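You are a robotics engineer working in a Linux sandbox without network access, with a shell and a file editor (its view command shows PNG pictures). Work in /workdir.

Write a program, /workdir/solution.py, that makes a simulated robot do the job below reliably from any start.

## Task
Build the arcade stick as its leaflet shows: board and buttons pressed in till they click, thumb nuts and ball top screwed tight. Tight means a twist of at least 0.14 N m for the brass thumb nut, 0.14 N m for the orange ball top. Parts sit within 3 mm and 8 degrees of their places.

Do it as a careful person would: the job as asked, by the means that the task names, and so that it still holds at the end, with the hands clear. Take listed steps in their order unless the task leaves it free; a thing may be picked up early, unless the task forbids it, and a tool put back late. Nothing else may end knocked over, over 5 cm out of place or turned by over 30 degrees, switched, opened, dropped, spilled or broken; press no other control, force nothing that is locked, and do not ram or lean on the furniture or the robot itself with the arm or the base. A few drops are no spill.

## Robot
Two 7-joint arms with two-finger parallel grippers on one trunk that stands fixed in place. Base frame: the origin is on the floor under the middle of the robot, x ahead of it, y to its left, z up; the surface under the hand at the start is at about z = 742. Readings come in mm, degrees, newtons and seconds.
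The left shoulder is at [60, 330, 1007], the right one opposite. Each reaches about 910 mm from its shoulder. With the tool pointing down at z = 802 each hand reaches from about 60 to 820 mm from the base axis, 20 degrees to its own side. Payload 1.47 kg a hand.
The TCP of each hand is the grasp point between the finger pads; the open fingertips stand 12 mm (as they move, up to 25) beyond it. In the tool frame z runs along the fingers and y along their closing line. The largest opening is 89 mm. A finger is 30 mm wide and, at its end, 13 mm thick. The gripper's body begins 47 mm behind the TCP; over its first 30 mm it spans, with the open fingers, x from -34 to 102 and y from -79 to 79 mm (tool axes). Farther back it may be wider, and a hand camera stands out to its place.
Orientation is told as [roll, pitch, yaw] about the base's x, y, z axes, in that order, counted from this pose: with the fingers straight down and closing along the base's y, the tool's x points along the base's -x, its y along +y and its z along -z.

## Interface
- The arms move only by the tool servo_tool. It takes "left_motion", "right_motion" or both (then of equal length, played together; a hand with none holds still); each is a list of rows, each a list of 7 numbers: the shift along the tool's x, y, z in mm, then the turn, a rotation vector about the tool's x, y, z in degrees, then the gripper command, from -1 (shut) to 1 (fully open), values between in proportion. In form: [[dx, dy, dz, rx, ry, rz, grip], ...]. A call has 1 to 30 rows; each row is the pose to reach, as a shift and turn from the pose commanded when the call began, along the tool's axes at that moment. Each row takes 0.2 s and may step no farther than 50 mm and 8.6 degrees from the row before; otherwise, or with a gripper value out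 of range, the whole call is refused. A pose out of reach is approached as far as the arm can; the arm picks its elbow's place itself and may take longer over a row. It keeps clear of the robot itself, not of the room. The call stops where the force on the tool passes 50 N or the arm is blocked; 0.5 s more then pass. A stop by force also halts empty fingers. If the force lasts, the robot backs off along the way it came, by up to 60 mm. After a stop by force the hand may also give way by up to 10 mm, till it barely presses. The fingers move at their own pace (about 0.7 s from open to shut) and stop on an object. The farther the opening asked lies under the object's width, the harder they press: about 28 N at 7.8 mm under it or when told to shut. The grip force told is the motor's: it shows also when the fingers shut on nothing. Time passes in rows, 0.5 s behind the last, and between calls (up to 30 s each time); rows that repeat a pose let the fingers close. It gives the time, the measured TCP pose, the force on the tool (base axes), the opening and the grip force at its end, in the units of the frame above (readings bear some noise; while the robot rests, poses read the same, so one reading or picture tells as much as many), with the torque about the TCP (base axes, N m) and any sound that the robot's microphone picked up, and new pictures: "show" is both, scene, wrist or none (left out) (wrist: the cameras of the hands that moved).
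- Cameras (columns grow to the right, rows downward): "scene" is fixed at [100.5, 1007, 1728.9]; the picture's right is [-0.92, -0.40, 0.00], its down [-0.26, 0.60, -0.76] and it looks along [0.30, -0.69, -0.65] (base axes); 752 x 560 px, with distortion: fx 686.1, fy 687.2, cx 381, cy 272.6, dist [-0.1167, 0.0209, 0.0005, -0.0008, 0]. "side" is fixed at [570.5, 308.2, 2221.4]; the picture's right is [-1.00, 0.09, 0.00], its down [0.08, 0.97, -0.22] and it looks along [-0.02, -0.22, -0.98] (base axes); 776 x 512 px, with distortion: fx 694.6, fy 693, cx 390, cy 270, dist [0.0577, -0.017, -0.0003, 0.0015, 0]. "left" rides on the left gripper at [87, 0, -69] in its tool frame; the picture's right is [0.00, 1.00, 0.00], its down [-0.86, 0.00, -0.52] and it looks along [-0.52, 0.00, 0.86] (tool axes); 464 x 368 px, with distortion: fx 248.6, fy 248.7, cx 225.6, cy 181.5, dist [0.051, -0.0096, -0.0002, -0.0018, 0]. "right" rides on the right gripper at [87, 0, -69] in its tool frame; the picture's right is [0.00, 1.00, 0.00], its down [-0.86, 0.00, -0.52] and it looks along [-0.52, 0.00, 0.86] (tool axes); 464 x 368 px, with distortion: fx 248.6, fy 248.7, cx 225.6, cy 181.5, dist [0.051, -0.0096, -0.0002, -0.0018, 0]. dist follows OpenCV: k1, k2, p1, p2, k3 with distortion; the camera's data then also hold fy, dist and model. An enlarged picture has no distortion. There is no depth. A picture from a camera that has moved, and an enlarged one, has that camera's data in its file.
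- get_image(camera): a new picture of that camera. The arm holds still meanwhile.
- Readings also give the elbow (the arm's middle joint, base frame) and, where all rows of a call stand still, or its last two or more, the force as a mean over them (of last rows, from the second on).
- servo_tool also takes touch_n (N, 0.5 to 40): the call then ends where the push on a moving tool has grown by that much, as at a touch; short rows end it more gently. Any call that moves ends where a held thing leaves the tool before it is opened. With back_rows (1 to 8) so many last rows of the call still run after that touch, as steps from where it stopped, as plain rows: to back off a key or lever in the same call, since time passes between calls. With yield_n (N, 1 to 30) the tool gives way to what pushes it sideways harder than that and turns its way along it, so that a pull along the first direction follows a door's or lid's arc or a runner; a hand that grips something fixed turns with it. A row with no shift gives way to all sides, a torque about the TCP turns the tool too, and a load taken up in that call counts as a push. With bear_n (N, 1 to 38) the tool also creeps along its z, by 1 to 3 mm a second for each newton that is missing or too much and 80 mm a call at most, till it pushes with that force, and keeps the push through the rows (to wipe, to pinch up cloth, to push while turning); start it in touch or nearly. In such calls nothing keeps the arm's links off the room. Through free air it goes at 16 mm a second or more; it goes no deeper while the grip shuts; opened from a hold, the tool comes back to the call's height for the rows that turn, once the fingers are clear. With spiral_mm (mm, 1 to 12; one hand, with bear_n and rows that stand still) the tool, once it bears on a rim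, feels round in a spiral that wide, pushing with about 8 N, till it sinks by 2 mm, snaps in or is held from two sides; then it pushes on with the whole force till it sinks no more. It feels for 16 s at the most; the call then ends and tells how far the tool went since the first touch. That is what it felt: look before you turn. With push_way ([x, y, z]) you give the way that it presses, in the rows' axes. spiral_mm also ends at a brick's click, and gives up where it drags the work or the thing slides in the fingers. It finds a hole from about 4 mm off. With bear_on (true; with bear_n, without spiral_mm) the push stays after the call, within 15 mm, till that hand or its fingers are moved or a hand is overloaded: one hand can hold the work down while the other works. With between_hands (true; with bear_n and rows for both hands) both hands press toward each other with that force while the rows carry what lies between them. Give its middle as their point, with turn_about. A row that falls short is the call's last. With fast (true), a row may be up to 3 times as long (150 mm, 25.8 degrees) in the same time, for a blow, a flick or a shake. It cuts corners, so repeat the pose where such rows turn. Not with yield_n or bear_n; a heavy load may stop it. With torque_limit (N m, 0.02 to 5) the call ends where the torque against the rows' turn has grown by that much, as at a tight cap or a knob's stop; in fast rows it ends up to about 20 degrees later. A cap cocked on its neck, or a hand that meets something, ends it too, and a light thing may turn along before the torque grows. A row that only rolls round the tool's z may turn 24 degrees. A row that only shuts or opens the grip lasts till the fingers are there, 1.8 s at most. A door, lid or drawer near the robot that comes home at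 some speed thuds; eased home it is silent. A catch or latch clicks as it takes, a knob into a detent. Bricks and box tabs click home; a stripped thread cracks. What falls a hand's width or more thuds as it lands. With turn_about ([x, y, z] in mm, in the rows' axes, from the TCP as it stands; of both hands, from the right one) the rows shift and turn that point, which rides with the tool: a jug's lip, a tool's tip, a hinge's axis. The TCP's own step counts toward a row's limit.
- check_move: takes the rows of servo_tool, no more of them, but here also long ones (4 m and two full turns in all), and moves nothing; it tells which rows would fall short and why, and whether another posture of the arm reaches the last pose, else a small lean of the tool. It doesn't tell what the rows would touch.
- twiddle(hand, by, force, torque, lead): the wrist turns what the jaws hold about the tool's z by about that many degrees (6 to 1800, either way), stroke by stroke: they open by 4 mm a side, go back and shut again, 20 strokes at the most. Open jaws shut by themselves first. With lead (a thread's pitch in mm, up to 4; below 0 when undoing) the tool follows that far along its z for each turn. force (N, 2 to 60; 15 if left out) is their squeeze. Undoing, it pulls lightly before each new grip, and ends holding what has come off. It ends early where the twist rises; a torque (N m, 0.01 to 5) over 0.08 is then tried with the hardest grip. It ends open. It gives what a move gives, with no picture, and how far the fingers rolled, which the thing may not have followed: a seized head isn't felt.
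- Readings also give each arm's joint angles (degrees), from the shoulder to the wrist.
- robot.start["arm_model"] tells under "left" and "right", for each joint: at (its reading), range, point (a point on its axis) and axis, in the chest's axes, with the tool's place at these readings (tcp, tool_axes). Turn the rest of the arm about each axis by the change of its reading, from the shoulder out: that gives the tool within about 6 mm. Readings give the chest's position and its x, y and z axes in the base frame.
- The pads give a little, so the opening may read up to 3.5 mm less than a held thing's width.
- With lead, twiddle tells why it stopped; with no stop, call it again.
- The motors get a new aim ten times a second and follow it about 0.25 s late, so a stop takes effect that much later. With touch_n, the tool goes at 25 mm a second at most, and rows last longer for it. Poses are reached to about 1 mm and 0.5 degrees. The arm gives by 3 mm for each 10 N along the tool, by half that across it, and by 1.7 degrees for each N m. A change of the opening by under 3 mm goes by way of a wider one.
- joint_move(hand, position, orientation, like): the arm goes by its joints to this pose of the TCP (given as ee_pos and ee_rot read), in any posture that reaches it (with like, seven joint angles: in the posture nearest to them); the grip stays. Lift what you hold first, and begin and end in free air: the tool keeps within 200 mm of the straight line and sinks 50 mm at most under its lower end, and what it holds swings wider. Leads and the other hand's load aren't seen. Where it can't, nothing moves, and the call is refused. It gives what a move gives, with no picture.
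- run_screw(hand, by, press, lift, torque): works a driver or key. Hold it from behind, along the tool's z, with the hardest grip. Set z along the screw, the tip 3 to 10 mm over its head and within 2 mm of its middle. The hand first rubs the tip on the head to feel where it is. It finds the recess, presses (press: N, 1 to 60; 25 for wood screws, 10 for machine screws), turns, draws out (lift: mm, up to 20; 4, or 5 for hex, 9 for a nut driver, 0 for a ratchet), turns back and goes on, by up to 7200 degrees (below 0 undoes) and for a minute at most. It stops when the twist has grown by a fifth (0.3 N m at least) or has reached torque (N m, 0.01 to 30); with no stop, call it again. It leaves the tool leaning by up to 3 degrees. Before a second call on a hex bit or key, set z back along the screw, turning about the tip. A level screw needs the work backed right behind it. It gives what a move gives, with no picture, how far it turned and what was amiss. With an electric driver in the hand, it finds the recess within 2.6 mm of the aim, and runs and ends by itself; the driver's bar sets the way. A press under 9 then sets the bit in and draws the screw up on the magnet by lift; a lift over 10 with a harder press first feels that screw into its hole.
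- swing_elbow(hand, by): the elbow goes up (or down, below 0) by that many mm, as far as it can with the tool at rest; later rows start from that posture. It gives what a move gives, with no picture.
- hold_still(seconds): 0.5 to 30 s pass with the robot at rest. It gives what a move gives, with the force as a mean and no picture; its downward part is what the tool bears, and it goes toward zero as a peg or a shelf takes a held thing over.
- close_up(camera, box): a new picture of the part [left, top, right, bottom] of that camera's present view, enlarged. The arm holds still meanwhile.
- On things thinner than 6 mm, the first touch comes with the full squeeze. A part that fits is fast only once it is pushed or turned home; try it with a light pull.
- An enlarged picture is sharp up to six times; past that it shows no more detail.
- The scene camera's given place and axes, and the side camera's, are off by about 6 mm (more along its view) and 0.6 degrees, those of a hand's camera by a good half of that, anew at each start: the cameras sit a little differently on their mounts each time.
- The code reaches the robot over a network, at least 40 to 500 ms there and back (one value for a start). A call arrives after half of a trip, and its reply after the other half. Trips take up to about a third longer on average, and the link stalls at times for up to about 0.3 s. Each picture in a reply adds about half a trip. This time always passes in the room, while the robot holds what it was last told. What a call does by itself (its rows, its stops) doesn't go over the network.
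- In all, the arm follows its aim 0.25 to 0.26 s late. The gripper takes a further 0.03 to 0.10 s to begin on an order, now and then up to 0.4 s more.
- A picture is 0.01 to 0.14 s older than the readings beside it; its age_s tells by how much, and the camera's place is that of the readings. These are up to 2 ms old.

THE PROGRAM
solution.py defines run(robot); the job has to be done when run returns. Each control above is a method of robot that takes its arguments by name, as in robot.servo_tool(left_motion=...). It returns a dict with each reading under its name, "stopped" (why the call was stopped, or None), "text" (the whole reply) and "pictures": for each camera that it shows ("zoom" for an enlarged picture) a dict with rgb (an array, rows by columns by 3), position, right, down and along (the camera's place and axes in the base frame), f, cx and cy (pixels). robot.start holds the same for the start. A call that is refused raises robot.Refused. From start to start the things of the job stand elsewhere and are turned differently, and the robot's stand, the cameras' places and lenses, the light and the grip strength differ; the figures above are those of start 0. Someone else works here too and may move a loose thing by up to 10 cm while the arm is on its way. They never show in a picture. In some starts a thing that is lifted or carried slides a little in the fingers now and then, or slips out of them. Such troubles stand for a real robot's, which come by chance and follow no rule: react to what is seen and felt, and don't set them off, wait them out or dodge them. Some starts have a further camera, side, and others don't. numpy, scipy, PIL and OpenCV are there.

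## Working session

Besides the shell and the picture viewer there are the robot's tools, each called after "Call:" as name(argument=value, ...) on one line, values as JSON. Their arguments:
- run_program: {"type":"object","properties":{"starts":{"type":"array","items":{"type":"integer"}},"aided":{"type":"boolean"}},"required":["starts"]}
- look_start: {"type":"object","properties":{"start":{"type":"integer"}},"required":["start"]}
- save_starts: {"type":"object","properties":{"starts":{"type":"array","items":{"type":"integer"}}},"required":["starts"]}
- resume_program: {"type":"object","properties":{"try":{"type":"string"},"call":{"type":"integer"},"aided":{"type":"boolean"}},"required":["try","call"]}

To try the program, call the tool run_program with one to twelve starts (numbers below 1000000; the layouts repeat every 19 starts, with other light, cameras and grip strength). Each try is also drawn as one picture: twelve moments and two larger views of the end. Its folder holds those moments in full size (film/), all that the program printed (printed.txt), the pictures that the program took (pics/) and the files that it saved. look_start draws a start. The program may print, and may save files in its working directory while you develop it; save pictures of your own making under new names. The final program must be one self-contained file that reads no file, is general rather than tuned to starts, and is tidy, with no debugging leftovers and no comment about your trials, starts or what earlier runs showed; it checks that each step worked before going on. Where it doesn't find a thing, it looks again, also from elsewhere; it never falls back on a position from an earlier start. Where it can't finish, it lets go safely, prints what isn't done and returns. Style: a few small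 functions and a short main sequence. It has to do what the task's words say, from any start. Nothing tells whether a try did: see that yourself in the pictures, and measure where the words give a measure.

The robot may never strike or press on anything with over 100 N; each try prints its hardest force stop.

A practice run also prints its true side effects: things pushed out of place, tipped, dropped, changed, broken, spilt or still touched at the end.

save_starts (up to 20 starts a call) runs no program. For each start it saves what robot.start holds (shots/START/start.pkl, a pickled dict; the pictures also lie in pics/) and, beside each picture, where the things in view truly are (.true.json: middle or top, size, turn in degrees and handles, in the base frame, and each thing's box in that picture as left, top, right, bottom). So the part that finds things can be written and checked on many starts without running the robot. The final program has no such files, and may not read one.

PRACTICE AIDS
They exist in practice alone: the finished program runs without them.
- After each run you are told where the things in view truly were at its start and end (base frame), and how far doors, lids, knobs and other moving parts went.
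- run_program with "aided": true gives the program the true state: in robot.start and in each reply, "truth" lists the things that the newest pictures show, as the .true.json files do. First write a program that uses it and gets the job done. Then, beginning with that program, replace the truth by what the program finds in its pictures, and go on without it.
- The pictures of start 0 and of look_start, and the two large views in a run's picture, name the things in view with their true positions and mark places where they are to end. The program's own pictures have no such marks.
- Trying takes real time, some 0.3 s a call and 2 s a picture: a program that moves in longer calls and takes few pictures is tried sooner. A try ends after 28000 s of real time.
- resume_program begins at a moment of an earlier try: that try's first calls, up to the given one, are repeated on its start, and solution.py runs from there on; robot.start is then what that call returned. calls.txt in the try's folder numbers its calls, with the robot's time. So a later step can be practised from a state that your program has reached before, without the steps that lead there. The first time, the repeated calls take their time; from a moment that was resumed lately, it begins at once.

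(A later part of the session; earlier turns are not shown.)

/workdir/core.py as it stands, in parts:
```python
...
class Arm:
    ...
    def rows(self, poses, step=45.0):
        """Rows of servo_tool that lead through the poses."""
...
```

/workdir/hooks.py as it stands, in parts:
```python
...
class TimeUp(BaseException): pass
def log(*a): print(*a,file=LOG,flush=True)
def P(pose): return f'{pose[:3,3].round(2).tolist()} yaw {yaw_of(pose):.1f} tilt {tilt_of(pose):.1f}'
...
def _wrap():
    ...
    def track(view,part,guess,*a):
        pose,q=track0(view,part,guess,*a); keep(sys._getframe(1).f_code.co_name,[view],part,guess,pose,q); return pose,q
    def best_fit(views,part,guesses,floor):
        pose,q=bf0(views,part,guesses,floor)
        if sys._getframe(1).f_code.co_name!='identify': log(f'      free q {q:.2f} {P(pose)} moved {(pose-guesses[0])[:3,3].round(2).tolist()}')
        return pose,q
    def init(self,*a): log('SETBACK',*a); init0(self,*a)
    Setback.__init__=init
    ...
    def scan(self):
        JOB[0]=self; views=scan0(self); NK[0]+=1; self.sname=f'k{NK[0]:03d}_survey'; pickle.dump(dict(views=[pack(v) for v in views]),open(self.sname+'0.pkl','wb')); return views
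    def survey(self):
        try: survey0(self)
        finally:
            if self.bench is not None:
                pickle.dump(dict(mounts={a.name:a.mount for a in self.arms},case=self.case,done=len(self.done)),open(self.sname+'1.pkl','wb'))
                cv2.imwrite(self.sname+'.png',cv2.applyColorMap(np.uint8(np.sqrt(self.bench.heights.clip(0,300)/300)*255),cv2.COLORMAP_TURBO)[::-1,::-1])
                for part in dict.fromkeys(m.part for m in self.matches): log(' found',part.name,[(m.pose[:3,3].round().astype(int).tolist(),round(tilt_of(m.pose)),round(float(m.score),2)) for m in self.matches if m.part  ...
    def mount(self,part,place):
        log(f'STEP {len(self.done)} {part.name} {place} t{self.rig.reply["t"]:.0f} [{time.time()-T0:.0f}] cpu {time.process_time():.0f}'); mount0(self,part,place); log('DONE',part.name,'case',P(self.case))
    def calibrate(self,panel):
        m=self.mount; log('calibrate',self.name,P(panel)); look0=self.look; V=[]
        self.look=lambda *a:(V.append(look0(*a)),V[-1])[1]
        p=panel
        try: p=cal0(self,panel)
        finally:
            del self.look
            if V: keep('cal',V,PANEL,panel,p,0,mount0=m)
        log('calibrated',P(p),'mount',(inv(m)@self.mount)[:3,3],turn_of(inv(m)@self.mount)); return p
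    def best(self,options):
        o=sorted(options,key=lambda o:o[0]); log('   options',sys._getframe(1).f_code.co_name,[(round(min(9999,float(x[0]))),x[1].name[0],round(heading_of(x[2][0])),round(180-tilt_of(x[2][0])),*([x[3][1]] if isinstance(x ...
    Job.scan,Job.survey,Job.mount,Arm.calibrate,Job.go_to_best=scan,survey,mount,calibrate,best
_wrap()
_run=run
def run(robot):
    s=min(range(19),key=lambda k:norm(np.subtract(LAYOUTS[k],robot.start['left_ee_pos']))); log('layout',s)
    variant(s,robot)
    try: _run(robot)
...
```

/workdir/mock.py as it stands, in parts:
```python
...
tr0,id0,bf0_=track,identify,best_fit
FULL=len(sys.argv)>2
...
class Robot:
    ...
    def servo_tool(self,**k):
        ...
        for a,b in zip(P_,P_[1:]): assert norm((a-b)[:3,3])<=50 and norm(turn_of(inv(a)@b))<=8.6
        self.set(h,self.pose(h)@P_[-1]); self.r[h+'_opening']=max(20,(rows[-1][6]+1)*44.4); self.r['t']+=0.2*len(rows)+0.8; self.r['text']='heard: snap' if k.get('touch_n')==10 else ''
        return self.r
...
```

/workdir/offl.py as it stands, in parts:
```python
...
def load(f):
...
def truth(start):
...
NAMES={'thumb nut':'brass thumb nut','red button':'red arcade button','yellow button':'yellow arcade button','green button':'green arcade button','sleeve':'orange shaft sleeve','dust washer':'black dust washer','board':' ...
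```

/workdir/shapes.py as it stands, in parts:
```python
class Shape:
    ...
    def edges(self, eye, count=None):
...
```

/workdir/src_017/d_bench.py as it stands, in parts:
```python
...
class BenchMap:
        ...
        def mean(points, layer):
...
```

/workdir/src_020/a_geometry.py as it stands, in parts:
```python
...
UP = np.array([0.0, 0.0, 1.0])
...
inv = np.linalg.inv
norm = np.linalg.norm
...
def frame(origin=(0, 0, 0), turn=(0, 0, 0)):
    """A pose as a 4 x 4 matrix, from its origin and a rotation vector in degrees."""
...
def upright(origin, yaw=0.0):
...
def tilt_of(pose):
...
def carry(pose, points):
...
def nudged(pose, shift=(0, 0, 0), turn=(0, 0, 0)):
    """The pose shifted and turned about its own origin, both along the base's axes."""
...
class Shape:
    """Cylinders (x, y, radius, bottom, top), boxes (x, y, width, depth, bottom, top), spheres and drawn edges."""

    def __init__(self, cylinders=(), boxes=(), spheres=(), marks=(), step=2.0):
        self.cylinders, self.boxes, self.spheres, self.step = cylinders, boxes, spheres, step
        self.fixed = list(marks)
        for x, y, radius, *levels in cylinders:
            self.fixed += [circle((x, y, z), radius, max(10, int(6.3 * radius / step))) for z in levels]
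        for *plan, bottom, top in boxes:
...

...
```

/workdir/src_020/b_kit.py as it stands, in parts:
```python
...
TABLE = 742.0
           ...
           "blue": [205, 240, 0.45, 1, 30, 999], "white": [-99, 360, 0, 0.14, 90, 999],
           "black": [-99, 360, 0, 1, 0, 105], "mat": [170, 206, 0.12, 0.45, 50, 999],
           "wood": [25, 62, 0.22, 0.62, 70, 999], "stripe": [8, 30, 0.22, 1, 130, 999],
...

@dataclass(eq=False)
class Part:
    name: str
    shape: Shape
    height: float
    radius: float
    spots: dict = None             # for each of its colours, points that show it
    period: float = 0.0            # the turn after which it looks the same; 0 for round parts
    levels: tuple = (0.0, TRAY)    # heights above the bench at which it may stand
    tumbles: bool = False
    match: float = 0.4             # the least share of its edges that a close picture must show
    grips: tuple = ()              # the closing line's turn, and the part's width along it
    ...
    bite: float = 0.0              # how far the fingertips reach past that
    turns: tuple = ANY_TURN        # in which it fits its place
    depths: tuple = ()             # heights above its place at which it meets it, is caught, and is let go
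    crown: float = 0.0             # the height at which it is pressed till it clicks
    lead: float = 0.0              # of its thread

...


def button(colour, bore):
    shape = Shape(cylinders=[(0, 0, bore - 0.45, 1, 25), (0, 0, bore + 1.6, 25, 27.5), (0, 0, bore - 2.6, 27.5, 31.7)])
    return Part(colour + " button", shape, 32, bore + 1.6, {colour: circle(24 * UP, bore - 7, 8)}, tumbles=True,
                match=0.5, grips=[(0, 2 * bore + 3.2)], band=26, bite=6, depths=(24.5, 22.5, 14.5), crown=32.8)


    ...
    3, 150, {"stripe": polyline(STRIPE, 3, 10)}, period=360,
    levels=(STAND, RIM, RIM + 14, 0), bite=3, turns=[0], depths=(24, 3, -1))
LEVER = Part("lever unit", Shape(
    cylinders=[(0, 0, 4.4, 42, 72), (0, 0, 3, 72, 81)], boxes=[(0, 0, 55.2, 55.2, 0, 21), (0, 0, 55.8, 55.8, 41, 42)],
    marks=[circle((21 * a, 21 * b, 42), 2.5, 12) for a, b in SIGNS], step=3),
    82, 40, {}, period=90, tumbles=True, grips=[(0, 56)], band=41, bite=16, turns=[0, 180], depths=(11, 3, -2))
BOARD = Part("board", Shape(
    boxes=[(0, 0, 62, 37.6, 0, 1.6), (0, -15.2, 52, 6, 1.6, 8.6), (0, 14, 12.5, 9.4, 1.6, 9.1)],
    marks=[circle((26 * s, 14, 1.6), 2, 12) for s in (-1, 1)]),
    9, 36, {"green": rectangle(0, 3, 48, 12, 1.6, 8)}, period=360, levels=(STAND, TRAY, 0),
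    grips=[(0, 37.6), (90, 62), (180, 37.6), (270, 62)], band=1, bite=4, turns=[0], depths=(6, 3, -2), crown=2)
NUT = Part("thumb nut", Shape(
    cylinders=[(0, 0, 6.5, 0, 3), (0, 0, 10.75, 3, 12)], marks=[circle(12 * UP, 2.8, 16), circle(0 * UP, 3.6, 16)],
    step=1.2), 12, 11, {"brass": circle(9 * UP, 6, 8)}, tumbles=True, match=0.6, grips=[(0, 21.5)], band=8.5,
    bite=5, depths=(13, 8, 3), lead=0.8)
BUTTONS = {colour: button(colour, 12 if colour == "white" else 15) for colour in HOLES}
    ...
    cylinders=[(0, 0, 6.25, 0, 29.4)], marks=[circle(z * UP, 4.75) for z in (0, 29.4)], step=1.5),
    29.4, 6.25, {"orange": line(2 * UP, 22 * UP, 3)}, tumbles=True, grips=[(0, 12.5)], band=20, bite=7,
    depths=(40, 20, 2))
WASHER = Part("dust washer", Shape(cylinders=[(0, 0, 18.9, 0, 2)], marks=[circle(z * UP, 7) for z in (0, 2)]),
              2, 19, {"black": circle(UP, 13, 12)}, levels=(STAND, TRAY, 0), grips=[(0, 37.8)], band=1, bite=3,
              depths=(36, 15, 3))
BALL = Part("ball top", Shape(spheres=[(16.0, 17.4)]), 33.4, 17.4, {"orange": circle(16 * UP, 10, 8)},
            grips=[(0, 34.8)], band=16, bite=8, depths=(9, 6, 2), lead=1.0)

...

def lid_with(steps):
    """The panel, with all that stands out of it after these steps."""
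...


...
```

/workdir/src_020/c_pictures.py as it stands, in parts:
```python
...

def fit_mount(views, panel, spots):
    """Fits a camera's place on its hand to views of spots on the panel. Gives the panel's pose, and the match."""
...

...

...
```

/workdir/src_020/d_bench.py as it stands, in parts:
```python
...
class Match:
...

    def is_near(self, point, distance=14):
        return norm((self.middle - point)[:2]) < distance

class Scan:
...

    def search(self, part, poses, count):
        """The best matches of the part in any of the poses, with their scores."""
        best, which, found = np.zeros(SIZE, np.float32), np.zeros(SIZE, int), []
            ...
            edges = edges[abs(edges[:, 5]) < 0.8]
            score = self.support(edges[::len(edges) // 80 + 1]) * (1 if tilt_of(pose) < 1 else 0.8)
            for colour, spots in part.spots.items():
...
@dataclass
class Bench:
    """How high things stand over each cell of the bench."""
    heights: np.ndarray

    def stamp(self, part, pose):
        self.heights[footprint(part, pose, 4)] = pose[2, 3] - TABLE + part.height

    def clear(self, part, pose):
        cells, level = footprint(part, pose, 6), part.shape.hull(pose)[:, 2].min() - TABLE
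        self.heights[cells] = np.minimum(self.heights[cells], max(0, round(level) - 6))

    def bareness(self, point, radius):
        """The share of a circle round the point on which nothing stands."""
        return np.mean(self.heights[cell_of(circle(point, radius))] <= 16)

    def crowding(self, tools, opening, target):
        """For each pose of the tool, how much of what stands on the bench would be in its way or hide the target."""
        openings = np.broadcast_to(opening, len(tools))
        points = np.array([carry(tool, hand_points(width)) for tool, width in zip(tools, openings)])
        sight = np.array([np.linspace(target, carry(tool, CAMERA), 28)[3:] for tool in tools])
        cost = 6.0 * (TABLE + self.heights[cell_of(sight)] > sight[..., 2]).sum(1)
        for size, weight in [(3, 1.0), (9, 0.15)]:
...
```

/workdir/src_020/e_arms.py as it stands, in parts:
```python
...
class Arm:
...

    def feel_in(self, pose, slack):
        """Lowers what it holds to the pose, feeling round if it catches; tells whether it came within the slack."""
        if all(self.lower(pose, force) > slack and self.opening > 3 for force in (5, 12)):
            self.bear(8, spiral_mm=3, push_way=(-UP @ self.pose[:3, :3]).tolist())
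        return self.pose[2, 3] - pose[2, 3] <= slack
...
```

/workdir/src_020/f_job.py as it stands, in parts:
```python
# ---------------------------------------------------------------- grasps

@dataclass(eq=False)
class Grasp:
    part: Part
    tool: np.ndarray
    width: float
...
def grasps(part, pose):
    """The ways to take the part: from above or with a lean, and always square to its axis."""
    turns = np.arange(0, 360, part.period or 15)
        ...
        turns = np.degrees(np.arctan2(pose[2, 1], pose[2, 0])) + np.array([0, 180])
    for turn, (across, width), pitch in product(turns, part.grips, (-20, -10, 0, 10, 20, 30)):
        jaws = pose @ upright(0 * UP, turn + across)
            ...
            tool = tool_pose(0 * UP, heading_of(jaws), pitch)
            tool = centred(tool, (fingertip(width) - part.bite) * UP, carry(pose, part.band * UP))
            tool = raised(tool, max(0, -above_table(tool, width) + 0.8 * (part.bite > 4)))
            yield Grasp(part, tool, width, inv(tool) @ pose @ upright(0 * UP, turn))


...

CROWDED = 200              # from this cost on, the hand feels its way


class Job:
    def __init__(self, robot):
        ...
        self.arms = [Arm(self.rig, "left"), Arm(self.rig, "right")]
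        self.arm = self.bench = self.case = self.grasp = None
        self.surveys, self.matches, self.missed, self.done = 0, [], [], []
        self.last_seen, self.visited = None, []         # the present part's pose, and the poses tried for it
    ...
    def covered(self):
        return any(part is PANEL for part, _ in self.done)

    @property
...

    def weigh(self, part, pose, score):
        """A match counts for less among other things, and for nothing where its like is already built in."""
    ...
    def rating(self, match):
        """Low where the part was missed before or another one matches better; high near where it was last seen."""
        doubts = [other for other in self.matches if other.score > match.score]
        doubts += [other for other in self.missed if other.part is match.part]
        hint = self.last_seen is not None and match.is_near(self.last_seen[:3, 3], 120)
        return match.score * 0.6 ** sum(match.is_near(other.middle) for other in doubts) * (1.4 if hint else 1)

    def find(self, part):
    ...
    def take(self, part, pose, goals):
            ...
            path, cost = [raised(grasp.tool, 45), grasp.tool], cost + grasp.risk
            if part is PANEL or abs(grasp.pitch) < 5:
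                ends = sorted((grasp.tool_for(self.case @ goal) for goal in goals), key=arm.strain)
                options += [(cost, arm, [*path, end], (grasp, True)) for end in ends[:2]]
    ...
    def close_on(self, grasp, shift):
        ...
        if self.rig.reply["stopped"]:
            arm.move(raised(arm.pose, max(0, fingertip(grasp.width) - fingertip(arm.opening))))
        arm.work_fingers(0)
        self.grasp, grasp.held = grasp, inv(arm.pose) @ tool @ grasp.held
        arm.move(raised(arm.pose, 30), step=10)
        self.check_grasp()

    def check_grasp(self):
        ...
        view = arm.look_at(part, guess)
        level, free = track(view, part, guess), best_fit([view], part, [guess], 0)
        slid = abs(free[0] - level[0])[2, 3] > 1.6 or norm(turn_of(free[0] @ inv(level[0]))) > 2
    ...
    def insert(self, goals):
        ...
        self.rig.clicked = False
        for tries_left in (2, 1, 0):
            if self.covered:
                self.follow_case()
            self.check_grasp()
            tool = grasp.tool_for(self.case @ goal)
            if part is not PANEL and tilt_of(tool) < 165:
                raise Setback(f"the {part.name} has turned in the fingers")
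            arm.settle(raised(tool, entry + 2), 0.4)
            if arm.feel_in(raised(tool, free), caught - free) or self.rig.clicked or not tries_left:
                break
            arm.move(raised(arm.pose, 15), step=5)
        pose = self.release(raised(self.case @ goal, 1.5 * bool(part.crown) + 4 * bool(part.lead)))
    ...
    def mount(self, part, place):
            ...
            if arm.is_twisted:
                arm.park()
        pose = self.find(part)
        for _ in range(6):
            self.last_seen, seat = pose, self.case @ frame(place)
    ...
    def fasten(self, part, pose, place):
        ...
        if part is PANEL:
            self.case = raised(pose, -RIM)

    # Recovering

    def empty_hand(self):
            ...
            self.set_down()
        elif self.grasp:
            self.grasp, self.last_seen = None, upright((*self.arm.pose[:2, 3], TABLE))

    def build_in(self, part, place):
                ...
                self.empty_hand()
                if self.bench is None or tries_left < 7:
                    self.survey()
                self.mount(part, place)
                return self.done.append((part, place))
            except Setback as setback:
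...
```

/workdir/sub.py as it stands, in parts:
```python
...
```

```bash
cd /workdir && python3 - <<'E'
import re,glob,numpy as np,collections
Q=collections.defaultdict(list)
for f in glob.glob('/workdir/runs/019_*/log.txt')+glob.glob('/workdir/runs/021_*/log.txt'):
    for l in open(f):
        if l.startswith('STEP'): p=l.split()[2]
        if 'work_fingers<take' in l: o0=float(re.search(r' o([\d.]+) ',l)[1])
        if 'work_fingers<close_on' in l: Q[p].append(round(float(re.search(r' o([\d.]+) ',l)[1])-o0+(8 if p=='top' else 14),1))
for k in Q: print(k,np.sort(Q[k])[[0,1,2,-3,-2,-1]],np.median(Q[k]))
E
cat > ed1.py <<'E'
exec(open('sub.py').read())
# ---- shapes
sub(A,'''    """Cylinders (x, y, radius, bottom, top), boxes (x, y, width, depth, bottom, top), spheres and drawn edges."""

    def __init__(self, cylinders=(), boxes=(), spheres=(), marks=(), step=2.0):
        self.cylinders, self.boxes, self.spheres, self.step = cylinders, boxes, spheres, step
''','''    """Cylinders (x, y, radius, bottom, top), boxes (x, y, width, depth, bottom, top), spheres and drawn edges.

    Cores are boxes that show no edges."""

    def __init__(self, cylinders=(), boxes=(), spheres=(), marks=(), cores=(), step=2.0):
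        self.cylinders, self.boxes, self.spheres, self.step = cylinders, [*boxes, *cores], spheres, step
''')
sub(B,'"mat": [170, 206, 0.12, 0.45, 50, 999]','"mat": [170, 206, 0.12, 0.45, 100, 999]')
sub(B,"    tumbles: bool = False\n","    tilts: tuple = ()              # at which it may lie, besides upright\n")
sub(B,"    turns: tuple = ANY_TURN        # in which it fits its place\n","    turns: tuple = ANY_TURN        # in which it fits its place\n    lean: float = 5.0              # how far the hand may lean there\n")
sub(B,'''{colour: circle(24 * UP, bore - 7, 8)}, tumbles=True,
                match=0.5,''','''{colour: circle(24 * UP, bore - 7, 8)},
                tilts=(40, 90, 180), match=0.5,''')
sub(B,'''match=0.5, grips=[(0, 2 * bore + 3.2)], band=26, bite=6, depths=(24.5, 22.5, 14.5), crown=32.8)''','''match=0.5, grips=[(0, 2 * bore + 3.2)], band=26, bite=6,
                depths=(24.5, 22.5, 14.5), crown=32.8)''')
sub(B,"bite=3, turns=[0], depths=(24, 3, -1))","bite=3, turns=[0], lean=60, depths=(24, 3, -1))")
sub(B,'''    marks=[circle((21 * a, 21 * b, 42), 2.5, 12) for a, b in SIGNS], step=3),
    82, 40, {}, period=90, tumbles=True, grips=[(0, 56)], band=41, bite=16, turns=[0, 180], depths=(11, 3, -2))''',
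'''    marks=[circle((21 * a, 21 * b, 42), 2.5, 12) for a, b in SIGNS]
    + [line((27.6 * a, 27.6 * b, 0), (27.6 * a, 27.6 * b, 21), 3) for a, b in SIGNS], cores=[(0, 0, 52, 52, 21, 41)], step=3),
    82, 40, {}, period=90, tilts=(20, 45, 90), match=0.55, grips=[(0, 56)], band=41, bite=16, turns=[0, 180],
    depths=(11, 3, -2))''')
sub(B,"period=360, levels=(STAND, TRAY, 0),\n    grips=","period=360, levels=(STAND, TRAY, 0), match=0.45,\n    grips=")
sub(B,'''{"brass": circle(9 * UP, 6, 8)}, tumbles=True, match=0.6, grips=[(0, 21.5)], band=8.5,
    bite=5,''','''{"brass": circle(9 * UP, 6, 8)}, tilts=(40, 90, 180), match=0.6, grips=[(0, 21.5)],
    band=8.5, bite=5,''')
sub(B,'''3)}, tumbles=True, grips=[(0, 12.5)], band=20, bite=7,
    depths=(40, 20, 2))''','''3)}, tilts=(40, 90), match=0.5, grips=[(0, 12.5)], band=20,
    bite=7, depths=(40, 20, 2))''')
sub(B,'''levels=(STAND, TRAY, 0), grips=[(0, 37.8)], band=1, bite=3,
              depths=(36, 15, 3))''','''levels=(STAND, TRAY, 0), tilts=(25, 55, 90), match=0.55,
              grips=[(0, 37.8)], band=1, bite=7, lean=35, depths=(26, 17, 7))''')
sub(B,'''circle(16 * UP, 10, 8)},
            grips''','''circle(16 * UP, 10, 8)}, match=0.5,
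            grips''')
# ---- identification
s=open(C).read(); a=s.index('def best_fit('); b=s.index('def fit_mount(')
s=s[:a]+'''def free_fits(views, part, guesses, floor=0.0):
    """Fits from the first of the guesses and from the likeliest ones."""
    shifted = sorted((best_shift(views, part, pose, floor) for pose in guesses), key=lambda pair: -pair[1])
    starts = [guesses[0]] + [pose for pose, _ in shifted[:4]]
    return [fit_pose(views, part, start, FREE, reach, floor) for start, reach in product(starts, (1.5, 4))]


def likelihood(part, pose, floor):
    """Highest for an upright pose on a known level. Only an upright part can reach below the floor, into a hole."""
    lowest, tilt = part.shape.hull(pose)[:, 2].min() - TABLE, tilt_of(pose)
    if lowest < -2.5 or tilt > 45 and TABLE + lowest < floor - 3:
        return 0.0
    return (1 if min(abs(lowest - level) for level in (*part.levels, LID)) < 2 else 0.8) * (1 if tilt < 8 else 0.95)


def identify(views, part, guess, floor):
    """The part's pose near the guess, however it lies or has caught, and the share of its edges that match."""
    def best_of(poses, lifts=(0,)):
        guesses = [centred(pose, part.middle, carry(guess, part.middle) + lift * UP) for lift in lifts for pose in poses]
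        fits = [(*fit, likelihood(part, fit[0], floor)) for fit in free_fits(views, part, guesses, floor)]
        pose, quality, weight = max(fits, key=lambda fit: fit[1] * fit[2])
        return pose, quality * bool(weight)

    turns = [(0, 0, 0)] + [(180, 0, 0)] * (180 in part.tilts) + [(0, 0, 180)] * (part is BOARD)
    pose, quality = best_of([guess @ frame(turn=turn) for turn in turns])
    if part.tilts and quality < part.match + 0.12:
        pose, quality = best_of([pose, *resting(part, [0], (0, *part.tilts))], (0, part.depths[0]) if floor else (0,))
    if tilt_of(pose) < 8:
        pose = levelled(part, pose)
        pose[2, 3] = next((TABLE + z for z in part.levels if abs(TABLE + z - pose[2, 3]) < 2), pose[2, 3])
        pose = fit_pose(views, part, pose, LEVEL, 1, floor)[0]
    for colour, spots in part.spots.items():
        share = np.mean([view.sample(view.coloured(colour), placed(pose, spots)) for view in views]) / 255
        quality *= min(1, share / 0.25)
    return pose, quality


'''+s[b:]
open(C,'w').write(s)
# ---- the bench
sub(D,'''    def search(self, part, poses, count):
        """The best matches of the part in any of the poses, with their scores."""''','''    def search(self, part, poses, count, weights=1.0):
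        """The best matches of the part in any of the poses, with their scores, each weighted by its cell."""''')
sub(D,"score = self.support(edges[::len(edges) // 80 + 1]) * (1 if tilt_of(pose) < 1 else 0.8)","score = self.support(edges[::len(edges) // 80 + 1]) * (1 if tilt_of(pose) < 1 else 0.8) * weights")
sub(D,'''@dataclass
class Bench:
    """How high things stand over each cell of the bench."""
    heights: np.ndarray

    def stamp(self, part, pose):
        self.heights[footprint(part, pose, 4)] = pose[2, 3] - TABLE + part.height
''','''class Bench:
    """How high things stand over each cell of the bench, and which cells have had room for a thing to come to."""

    def __init__(self):
        self.heights, self.vacant = np.full(SIZE, 300, np.float32), np.zeros(SIZE, bool)

    def renew(self, heights):
        self.heights, self.vacant = heights, self.vacant | (self.heights <= 16)

    def stamp(self, part, pose):
        self.heights[footprint(part, pose, 4)] = part.shape.hull(pose)[:, 2].max() - TABLE

    def stamp_case(self, case, steps):
        """Enters the case as it is after these steps, with the nuts standing for their studs."""
        cells, levels = footprint(CASE, case, 3), np.arange(2, 120, 3)
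        columns = carry(inv(case), GRID[cells])[:, None] + levels[:, None] * UP
        solid = CASE.shape.contains(columns, 3) | (levels <= (LID if is_covered(steps) else TRAY))
        for part, place in steps + [(NUT, (*stud, LID)) for stud in STUDS]:
            solid |= part.shape.contains(columns - place, 2)
        self.heights[cells], self.vacant[cells] = (solid * levels).max(1), True
''')
sub(B,'''def lid_with(steps):''','''def is_covered(steps):
    return any(part is PANEL for part, _ in steps)


def lid_with(steps):''')
# ---- the arm
sub(E_,'''    def feel_in(self, pose, slack):
        """Lowers what it holds to the pose, feeling round if it catches; tells whether it came within the slack."""
        if all(self.lower(pose, force) > slack and self.opening > 3 for force in (5, 12)):
''','''    def feel_in(self, pose, slack, gently):
        """Lowers what it holds to the pose, feeling round if it catches; tells whether it came within the slack."""
        if gently:
            self.lower(pose, 4)
        elif all(self.lower(pose, force) > slack and self.opening > 3 for force in (5, 12)):
''')
# ---- grasps
sub(F,'''    """The ways to take the part: from above or with a lean, and always square to its axis."""''','''    """The ways to take the part: from above or with a lean, mid-pad or off it, and always square to its axis."""''')
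sub(F,'''    for turn, (across, width), pitch in product(turns, part.grips, (-20, -10, 0, 10, 20, 30)):''','''    for turn, (across, width), pitch, aside in product(turns, part.grips, (-20, -10, 0, 10, 20, 30), (0, -8, 8)):''')
sub(F,'''            tool = centred(tool, (fingertip(width) - part.bite) * UP, carry(pose, part.band * UP))
            tool = raised(tool, max(0, -above_table(tool, width) + 0.8 * (part.bite > 4)))
            yield Grasp(part, tool, width, inv(tool) @ pose @ upright(0 * UP, turn))
''','''            tool = centred(tool, (aside, 0, fingertip(width) - part.bite), carry(pose, part.band * UP))
            shortfall = max(0, -above_table(tool, width) - BRUSH)
            tool = raised(tool, shortfall)
            yield Grasp(part, tool, width, inv(tool) @ pose @ upright(0 * UP, turn), 1.5 * abs(aside) + 8 * shortfall)
''')
sub(F,'''# ---------------------------------------------------------------- grasps

''','''# ---------------------------------------------------------------- grasps

BRUSH = 0.8                # how far the shut fingertips may be aimed into what a part lies on


''')
# ---- the job
sub(F,'''CROWDED = 200              # from this cost on, the hand feels its way
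''','''CROWDED = 200              # from this cost on, the hand feels its way
AIMS = [0 * UP, *circle(0 * UP, 0.9, 6)[[0, 2, 4, 1, 3, 5], :3]]       # for a part that doesn't go in at once
''')
sub(F,'''        self.arm = self.bench = self.case = self.grasp = None
''','''        self.bench, self.is_calibrated = Bench(), False
        self.arm = self.case = self.grasp = None
        self.shaft = 0 * UP                             # how far the lever's shaft stands from its place
''')
sub(F,"        return any(part is PANEL for part, _ in self.done)\n","        return is_covered(self.done)\n")
s=open(F).read(); a=s.index('    def survey(self):'); b=s.index('    def weigh(self')
s=s[:a]+'''    def survey(self):
        """Maps the bench, and notes where the case is and where the parts that are left may be."""
        views = self.scan()
        if not self.is_calibrated:
            panel = Scan(views).search(PANEL, resting(PANEL, [STAND], [0]), 1)[0][0]
            for arm in self.arms[::-1]:
                panel = self.use(arm).calibrate(panel)
        scan, self.is_calibrated, self.matches = Scan(views), True, []
        self.bench.renew(scan.heights())
        if self.case is None:
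            part, level = self.landmark
            self.locate_case(raised(scan.search(part, resting(part, [level], [0]), 1)[0][0], -level))
        for part, count in Counter(part for part, _ in STEPS[len(self.done):]).items():
            matches = self.look_for(part, scan)
            self.matches += matches
            for match in sorted(matches, key=lambda match: -match.score)[:count]:
                self.bench.stamp(part, match.pose)

    def look_for(self, part, scan):
        """The part's likeliest places. One that has got lost can only be where there was room for it."""
        is_lost, lid = part is STEPS[len(self.done)][0] and self.last_seen is not None, (LID,) * self.covered
        poses = resting(part, part.levels + lid, [0]) + resting(part, (0, TRAY, *lid) if is_lost else [0], part.tilts)
        weights = 0.4 + 0.6 * cv2.blur(np.float32(self.bench.vacant), (11, 11)) if is_lost else 1.0
        return [self.weigh(part, *match) for match in scan.search(part, poses, 9 if part is NUT else 5, weights)]

'''+s[b:]
open(F,'w').write(s)
sub(F,'''        """Low where the part was missed before or another one matches better; high near where it was last seen."""''','''        """Low where the part was missed before or another one matches better."""''')
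sub(F,'''        hint = self.last_seen is not None and match.is_near(self.last_seen[:3, 3], 120)
        return match.score * 0.6 ** sum(match.is_near(other.middle) for other in doubts) * (1.4 if hint else 1)
''','''        return match.score * 0.6 ** sum(match.is_near(other.middle) for other in doubts)
''')
sub(D,'''    def is_near(self, point, distance=14):
        return norm((self.middle - point)[:2]) < distance''','''    def is_near(self, point):
        return norm((self.middle - point)[:2]) < 14''')
sub(F,"            if part is PANEL or abs(grasp.pitch) < 5:\n","            if abs(grasp.pitch) < part.lean:\n")
sub(F,'''            arm.move(raised(arm.pose, max(0, fingertip(grasp.width) - fingertip(arm.opening))))
        arm.work_fingers(0)
        self.grasp, grasp.held = grasp, inv(arm.pose) @ tool @ grasp.held
        arm.move(raised(arm.pose, 30), step=10)
        self.check_grasp()
''','''            arm.move(raised(arm.pose, max(0, fingertip(grasp.width) - fingertip(arm.opening) - BRUSH)))
        arm.work_fingers(0)
        grasp.held = inv(arm.pose) @ tool @ grasp.held
        if abs(arm.opening - grasp.width) > 6 or arm.move(raised(arm.pose, 30), step=10, touch_n=12):
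            arm.let_go()
            raise Setback(f"the {part.name} didn't come up with the fingers")
        self.grasp = grasp
        self.check_grasp()
''')
sub(F,"level, free = track(view, part, guess), best_fit([view], part, [guess], 0)","level, free = track(view, part, guess), max(free_fits([view], part, [guess]), key=lambda fit: fit[1])")
sub(F,'''        for tries_left in (2, 1, 0):
            if self.covered:
                self.follow_case()
            self.check_grasp()
            tool = grasp.tool_for(self.case @ goal)
            if part is not PANEL and tilt_of(tool) < 165:
                raise Setback(f"the {part.name} has turned in the fingers")
            arm.settle(raised(tool, entry + 2), 0.4)
            if arm.feel_in(raised(tool, free), caught - free) or self.rig.clicked or not tries_left:
                break
''','''        for aim in AIMS:
            if self.covered:
                self.follow_case()
            self.check_grasp()
            tool = nudged(grasp.tool_for(self.case @ goal), aim)
            if 180 - tilt_of(tool) > part.lean + 10:
                raise Setback(f"the {part.name} has turned in the fingers")
            arm.settle(raised(tool, entry + 2), 0.4)
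            if arm.feel_in(raised(tool, free), caught - free, part is WASHER) or self.rig.clicked or aim is AIMS[-1]:
                break
''')
sub(F,'''                arm.park()
        pose = self.find(part)''','''                arm.park()
        self.bench.stamp_case(self.case, self.done)
        pose = self.find(part)''')
sub(F,'''            self.case = raised(pose, -RIM)
''','''            self.case = raised(pose, -RIM)
        if part is SLEEVE:
            self.shaft = (carry(inv(self.case), carry(pose, part.middle)) - place) * (1, 1, 0)
''')
sub(F,'''        elif self.grasp:
            self.grasp, self.last_seen = None, upright((*self.arm.pose[:2, 3], TABLE))
''','''        self.grasp = None
''')
sub(F,"if self.bench is None or tries_left < 7:","if not self.is_calibrated or tries_left < 7:")
sub(F,"                self.mount(part, place)\n","                self.mount(part, place + self.shaft)\n")
E
python3 ed1.py && grep -n "tumbles\|best_fit" src/* hooks.py mock.py | cut -c1-120
```

```text
lever [-47.2  -0.5  -0.3   0.4   0.5  10.3] 0.0
board [-0.7 -0.7 -0.6  0.4  0.7  0.7] -0.3
top [-7.  -5.6 -4.7 -3.2 -3.1 -2.8] -4.0
thumb [-1.2 -0.8 -0.8  1.2  1.2  1.4] 0.2
red [-1.3 -1.1 -1.   0.4  0.4  0.5] -0.1
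yellow [-1.  -0.9 -0.8  0.4  0.5  0.7] -0.25
green [-33.   -1.1  -1.    0.2   0.2   0.3] -0.3
blue [-0.9 -0.8 -0.8  0.4  0.4  0.8] -0.2
white [-26.9  -0.8  -0.6   0.6   0.7   0.8] 0.0
sleeve [-1.  -0.8 -0.7  0.1  0.1  0.2] -0.25
dust [-24.6  -1.2  -1.2   0.2   0.3   0.3] -0.05
ball [-0.8 -0.7 -0.4  0.2  0.3  0.3] -0.15000000000000002
hooks.py:26:    global identify,track,best_fit
hooks.py:27:    ask0,id0,track0,bf0,init0=Rig.ask,identify,track,best_fit,Setback.__init__
hooks.py:43:    def best_fit(views,part,guesses,floor):
mock.py:7:tr0,id0,bf0_=track,identify,best_fit
mock.py:12:def best_fit(views,part,guesses,floor):
```

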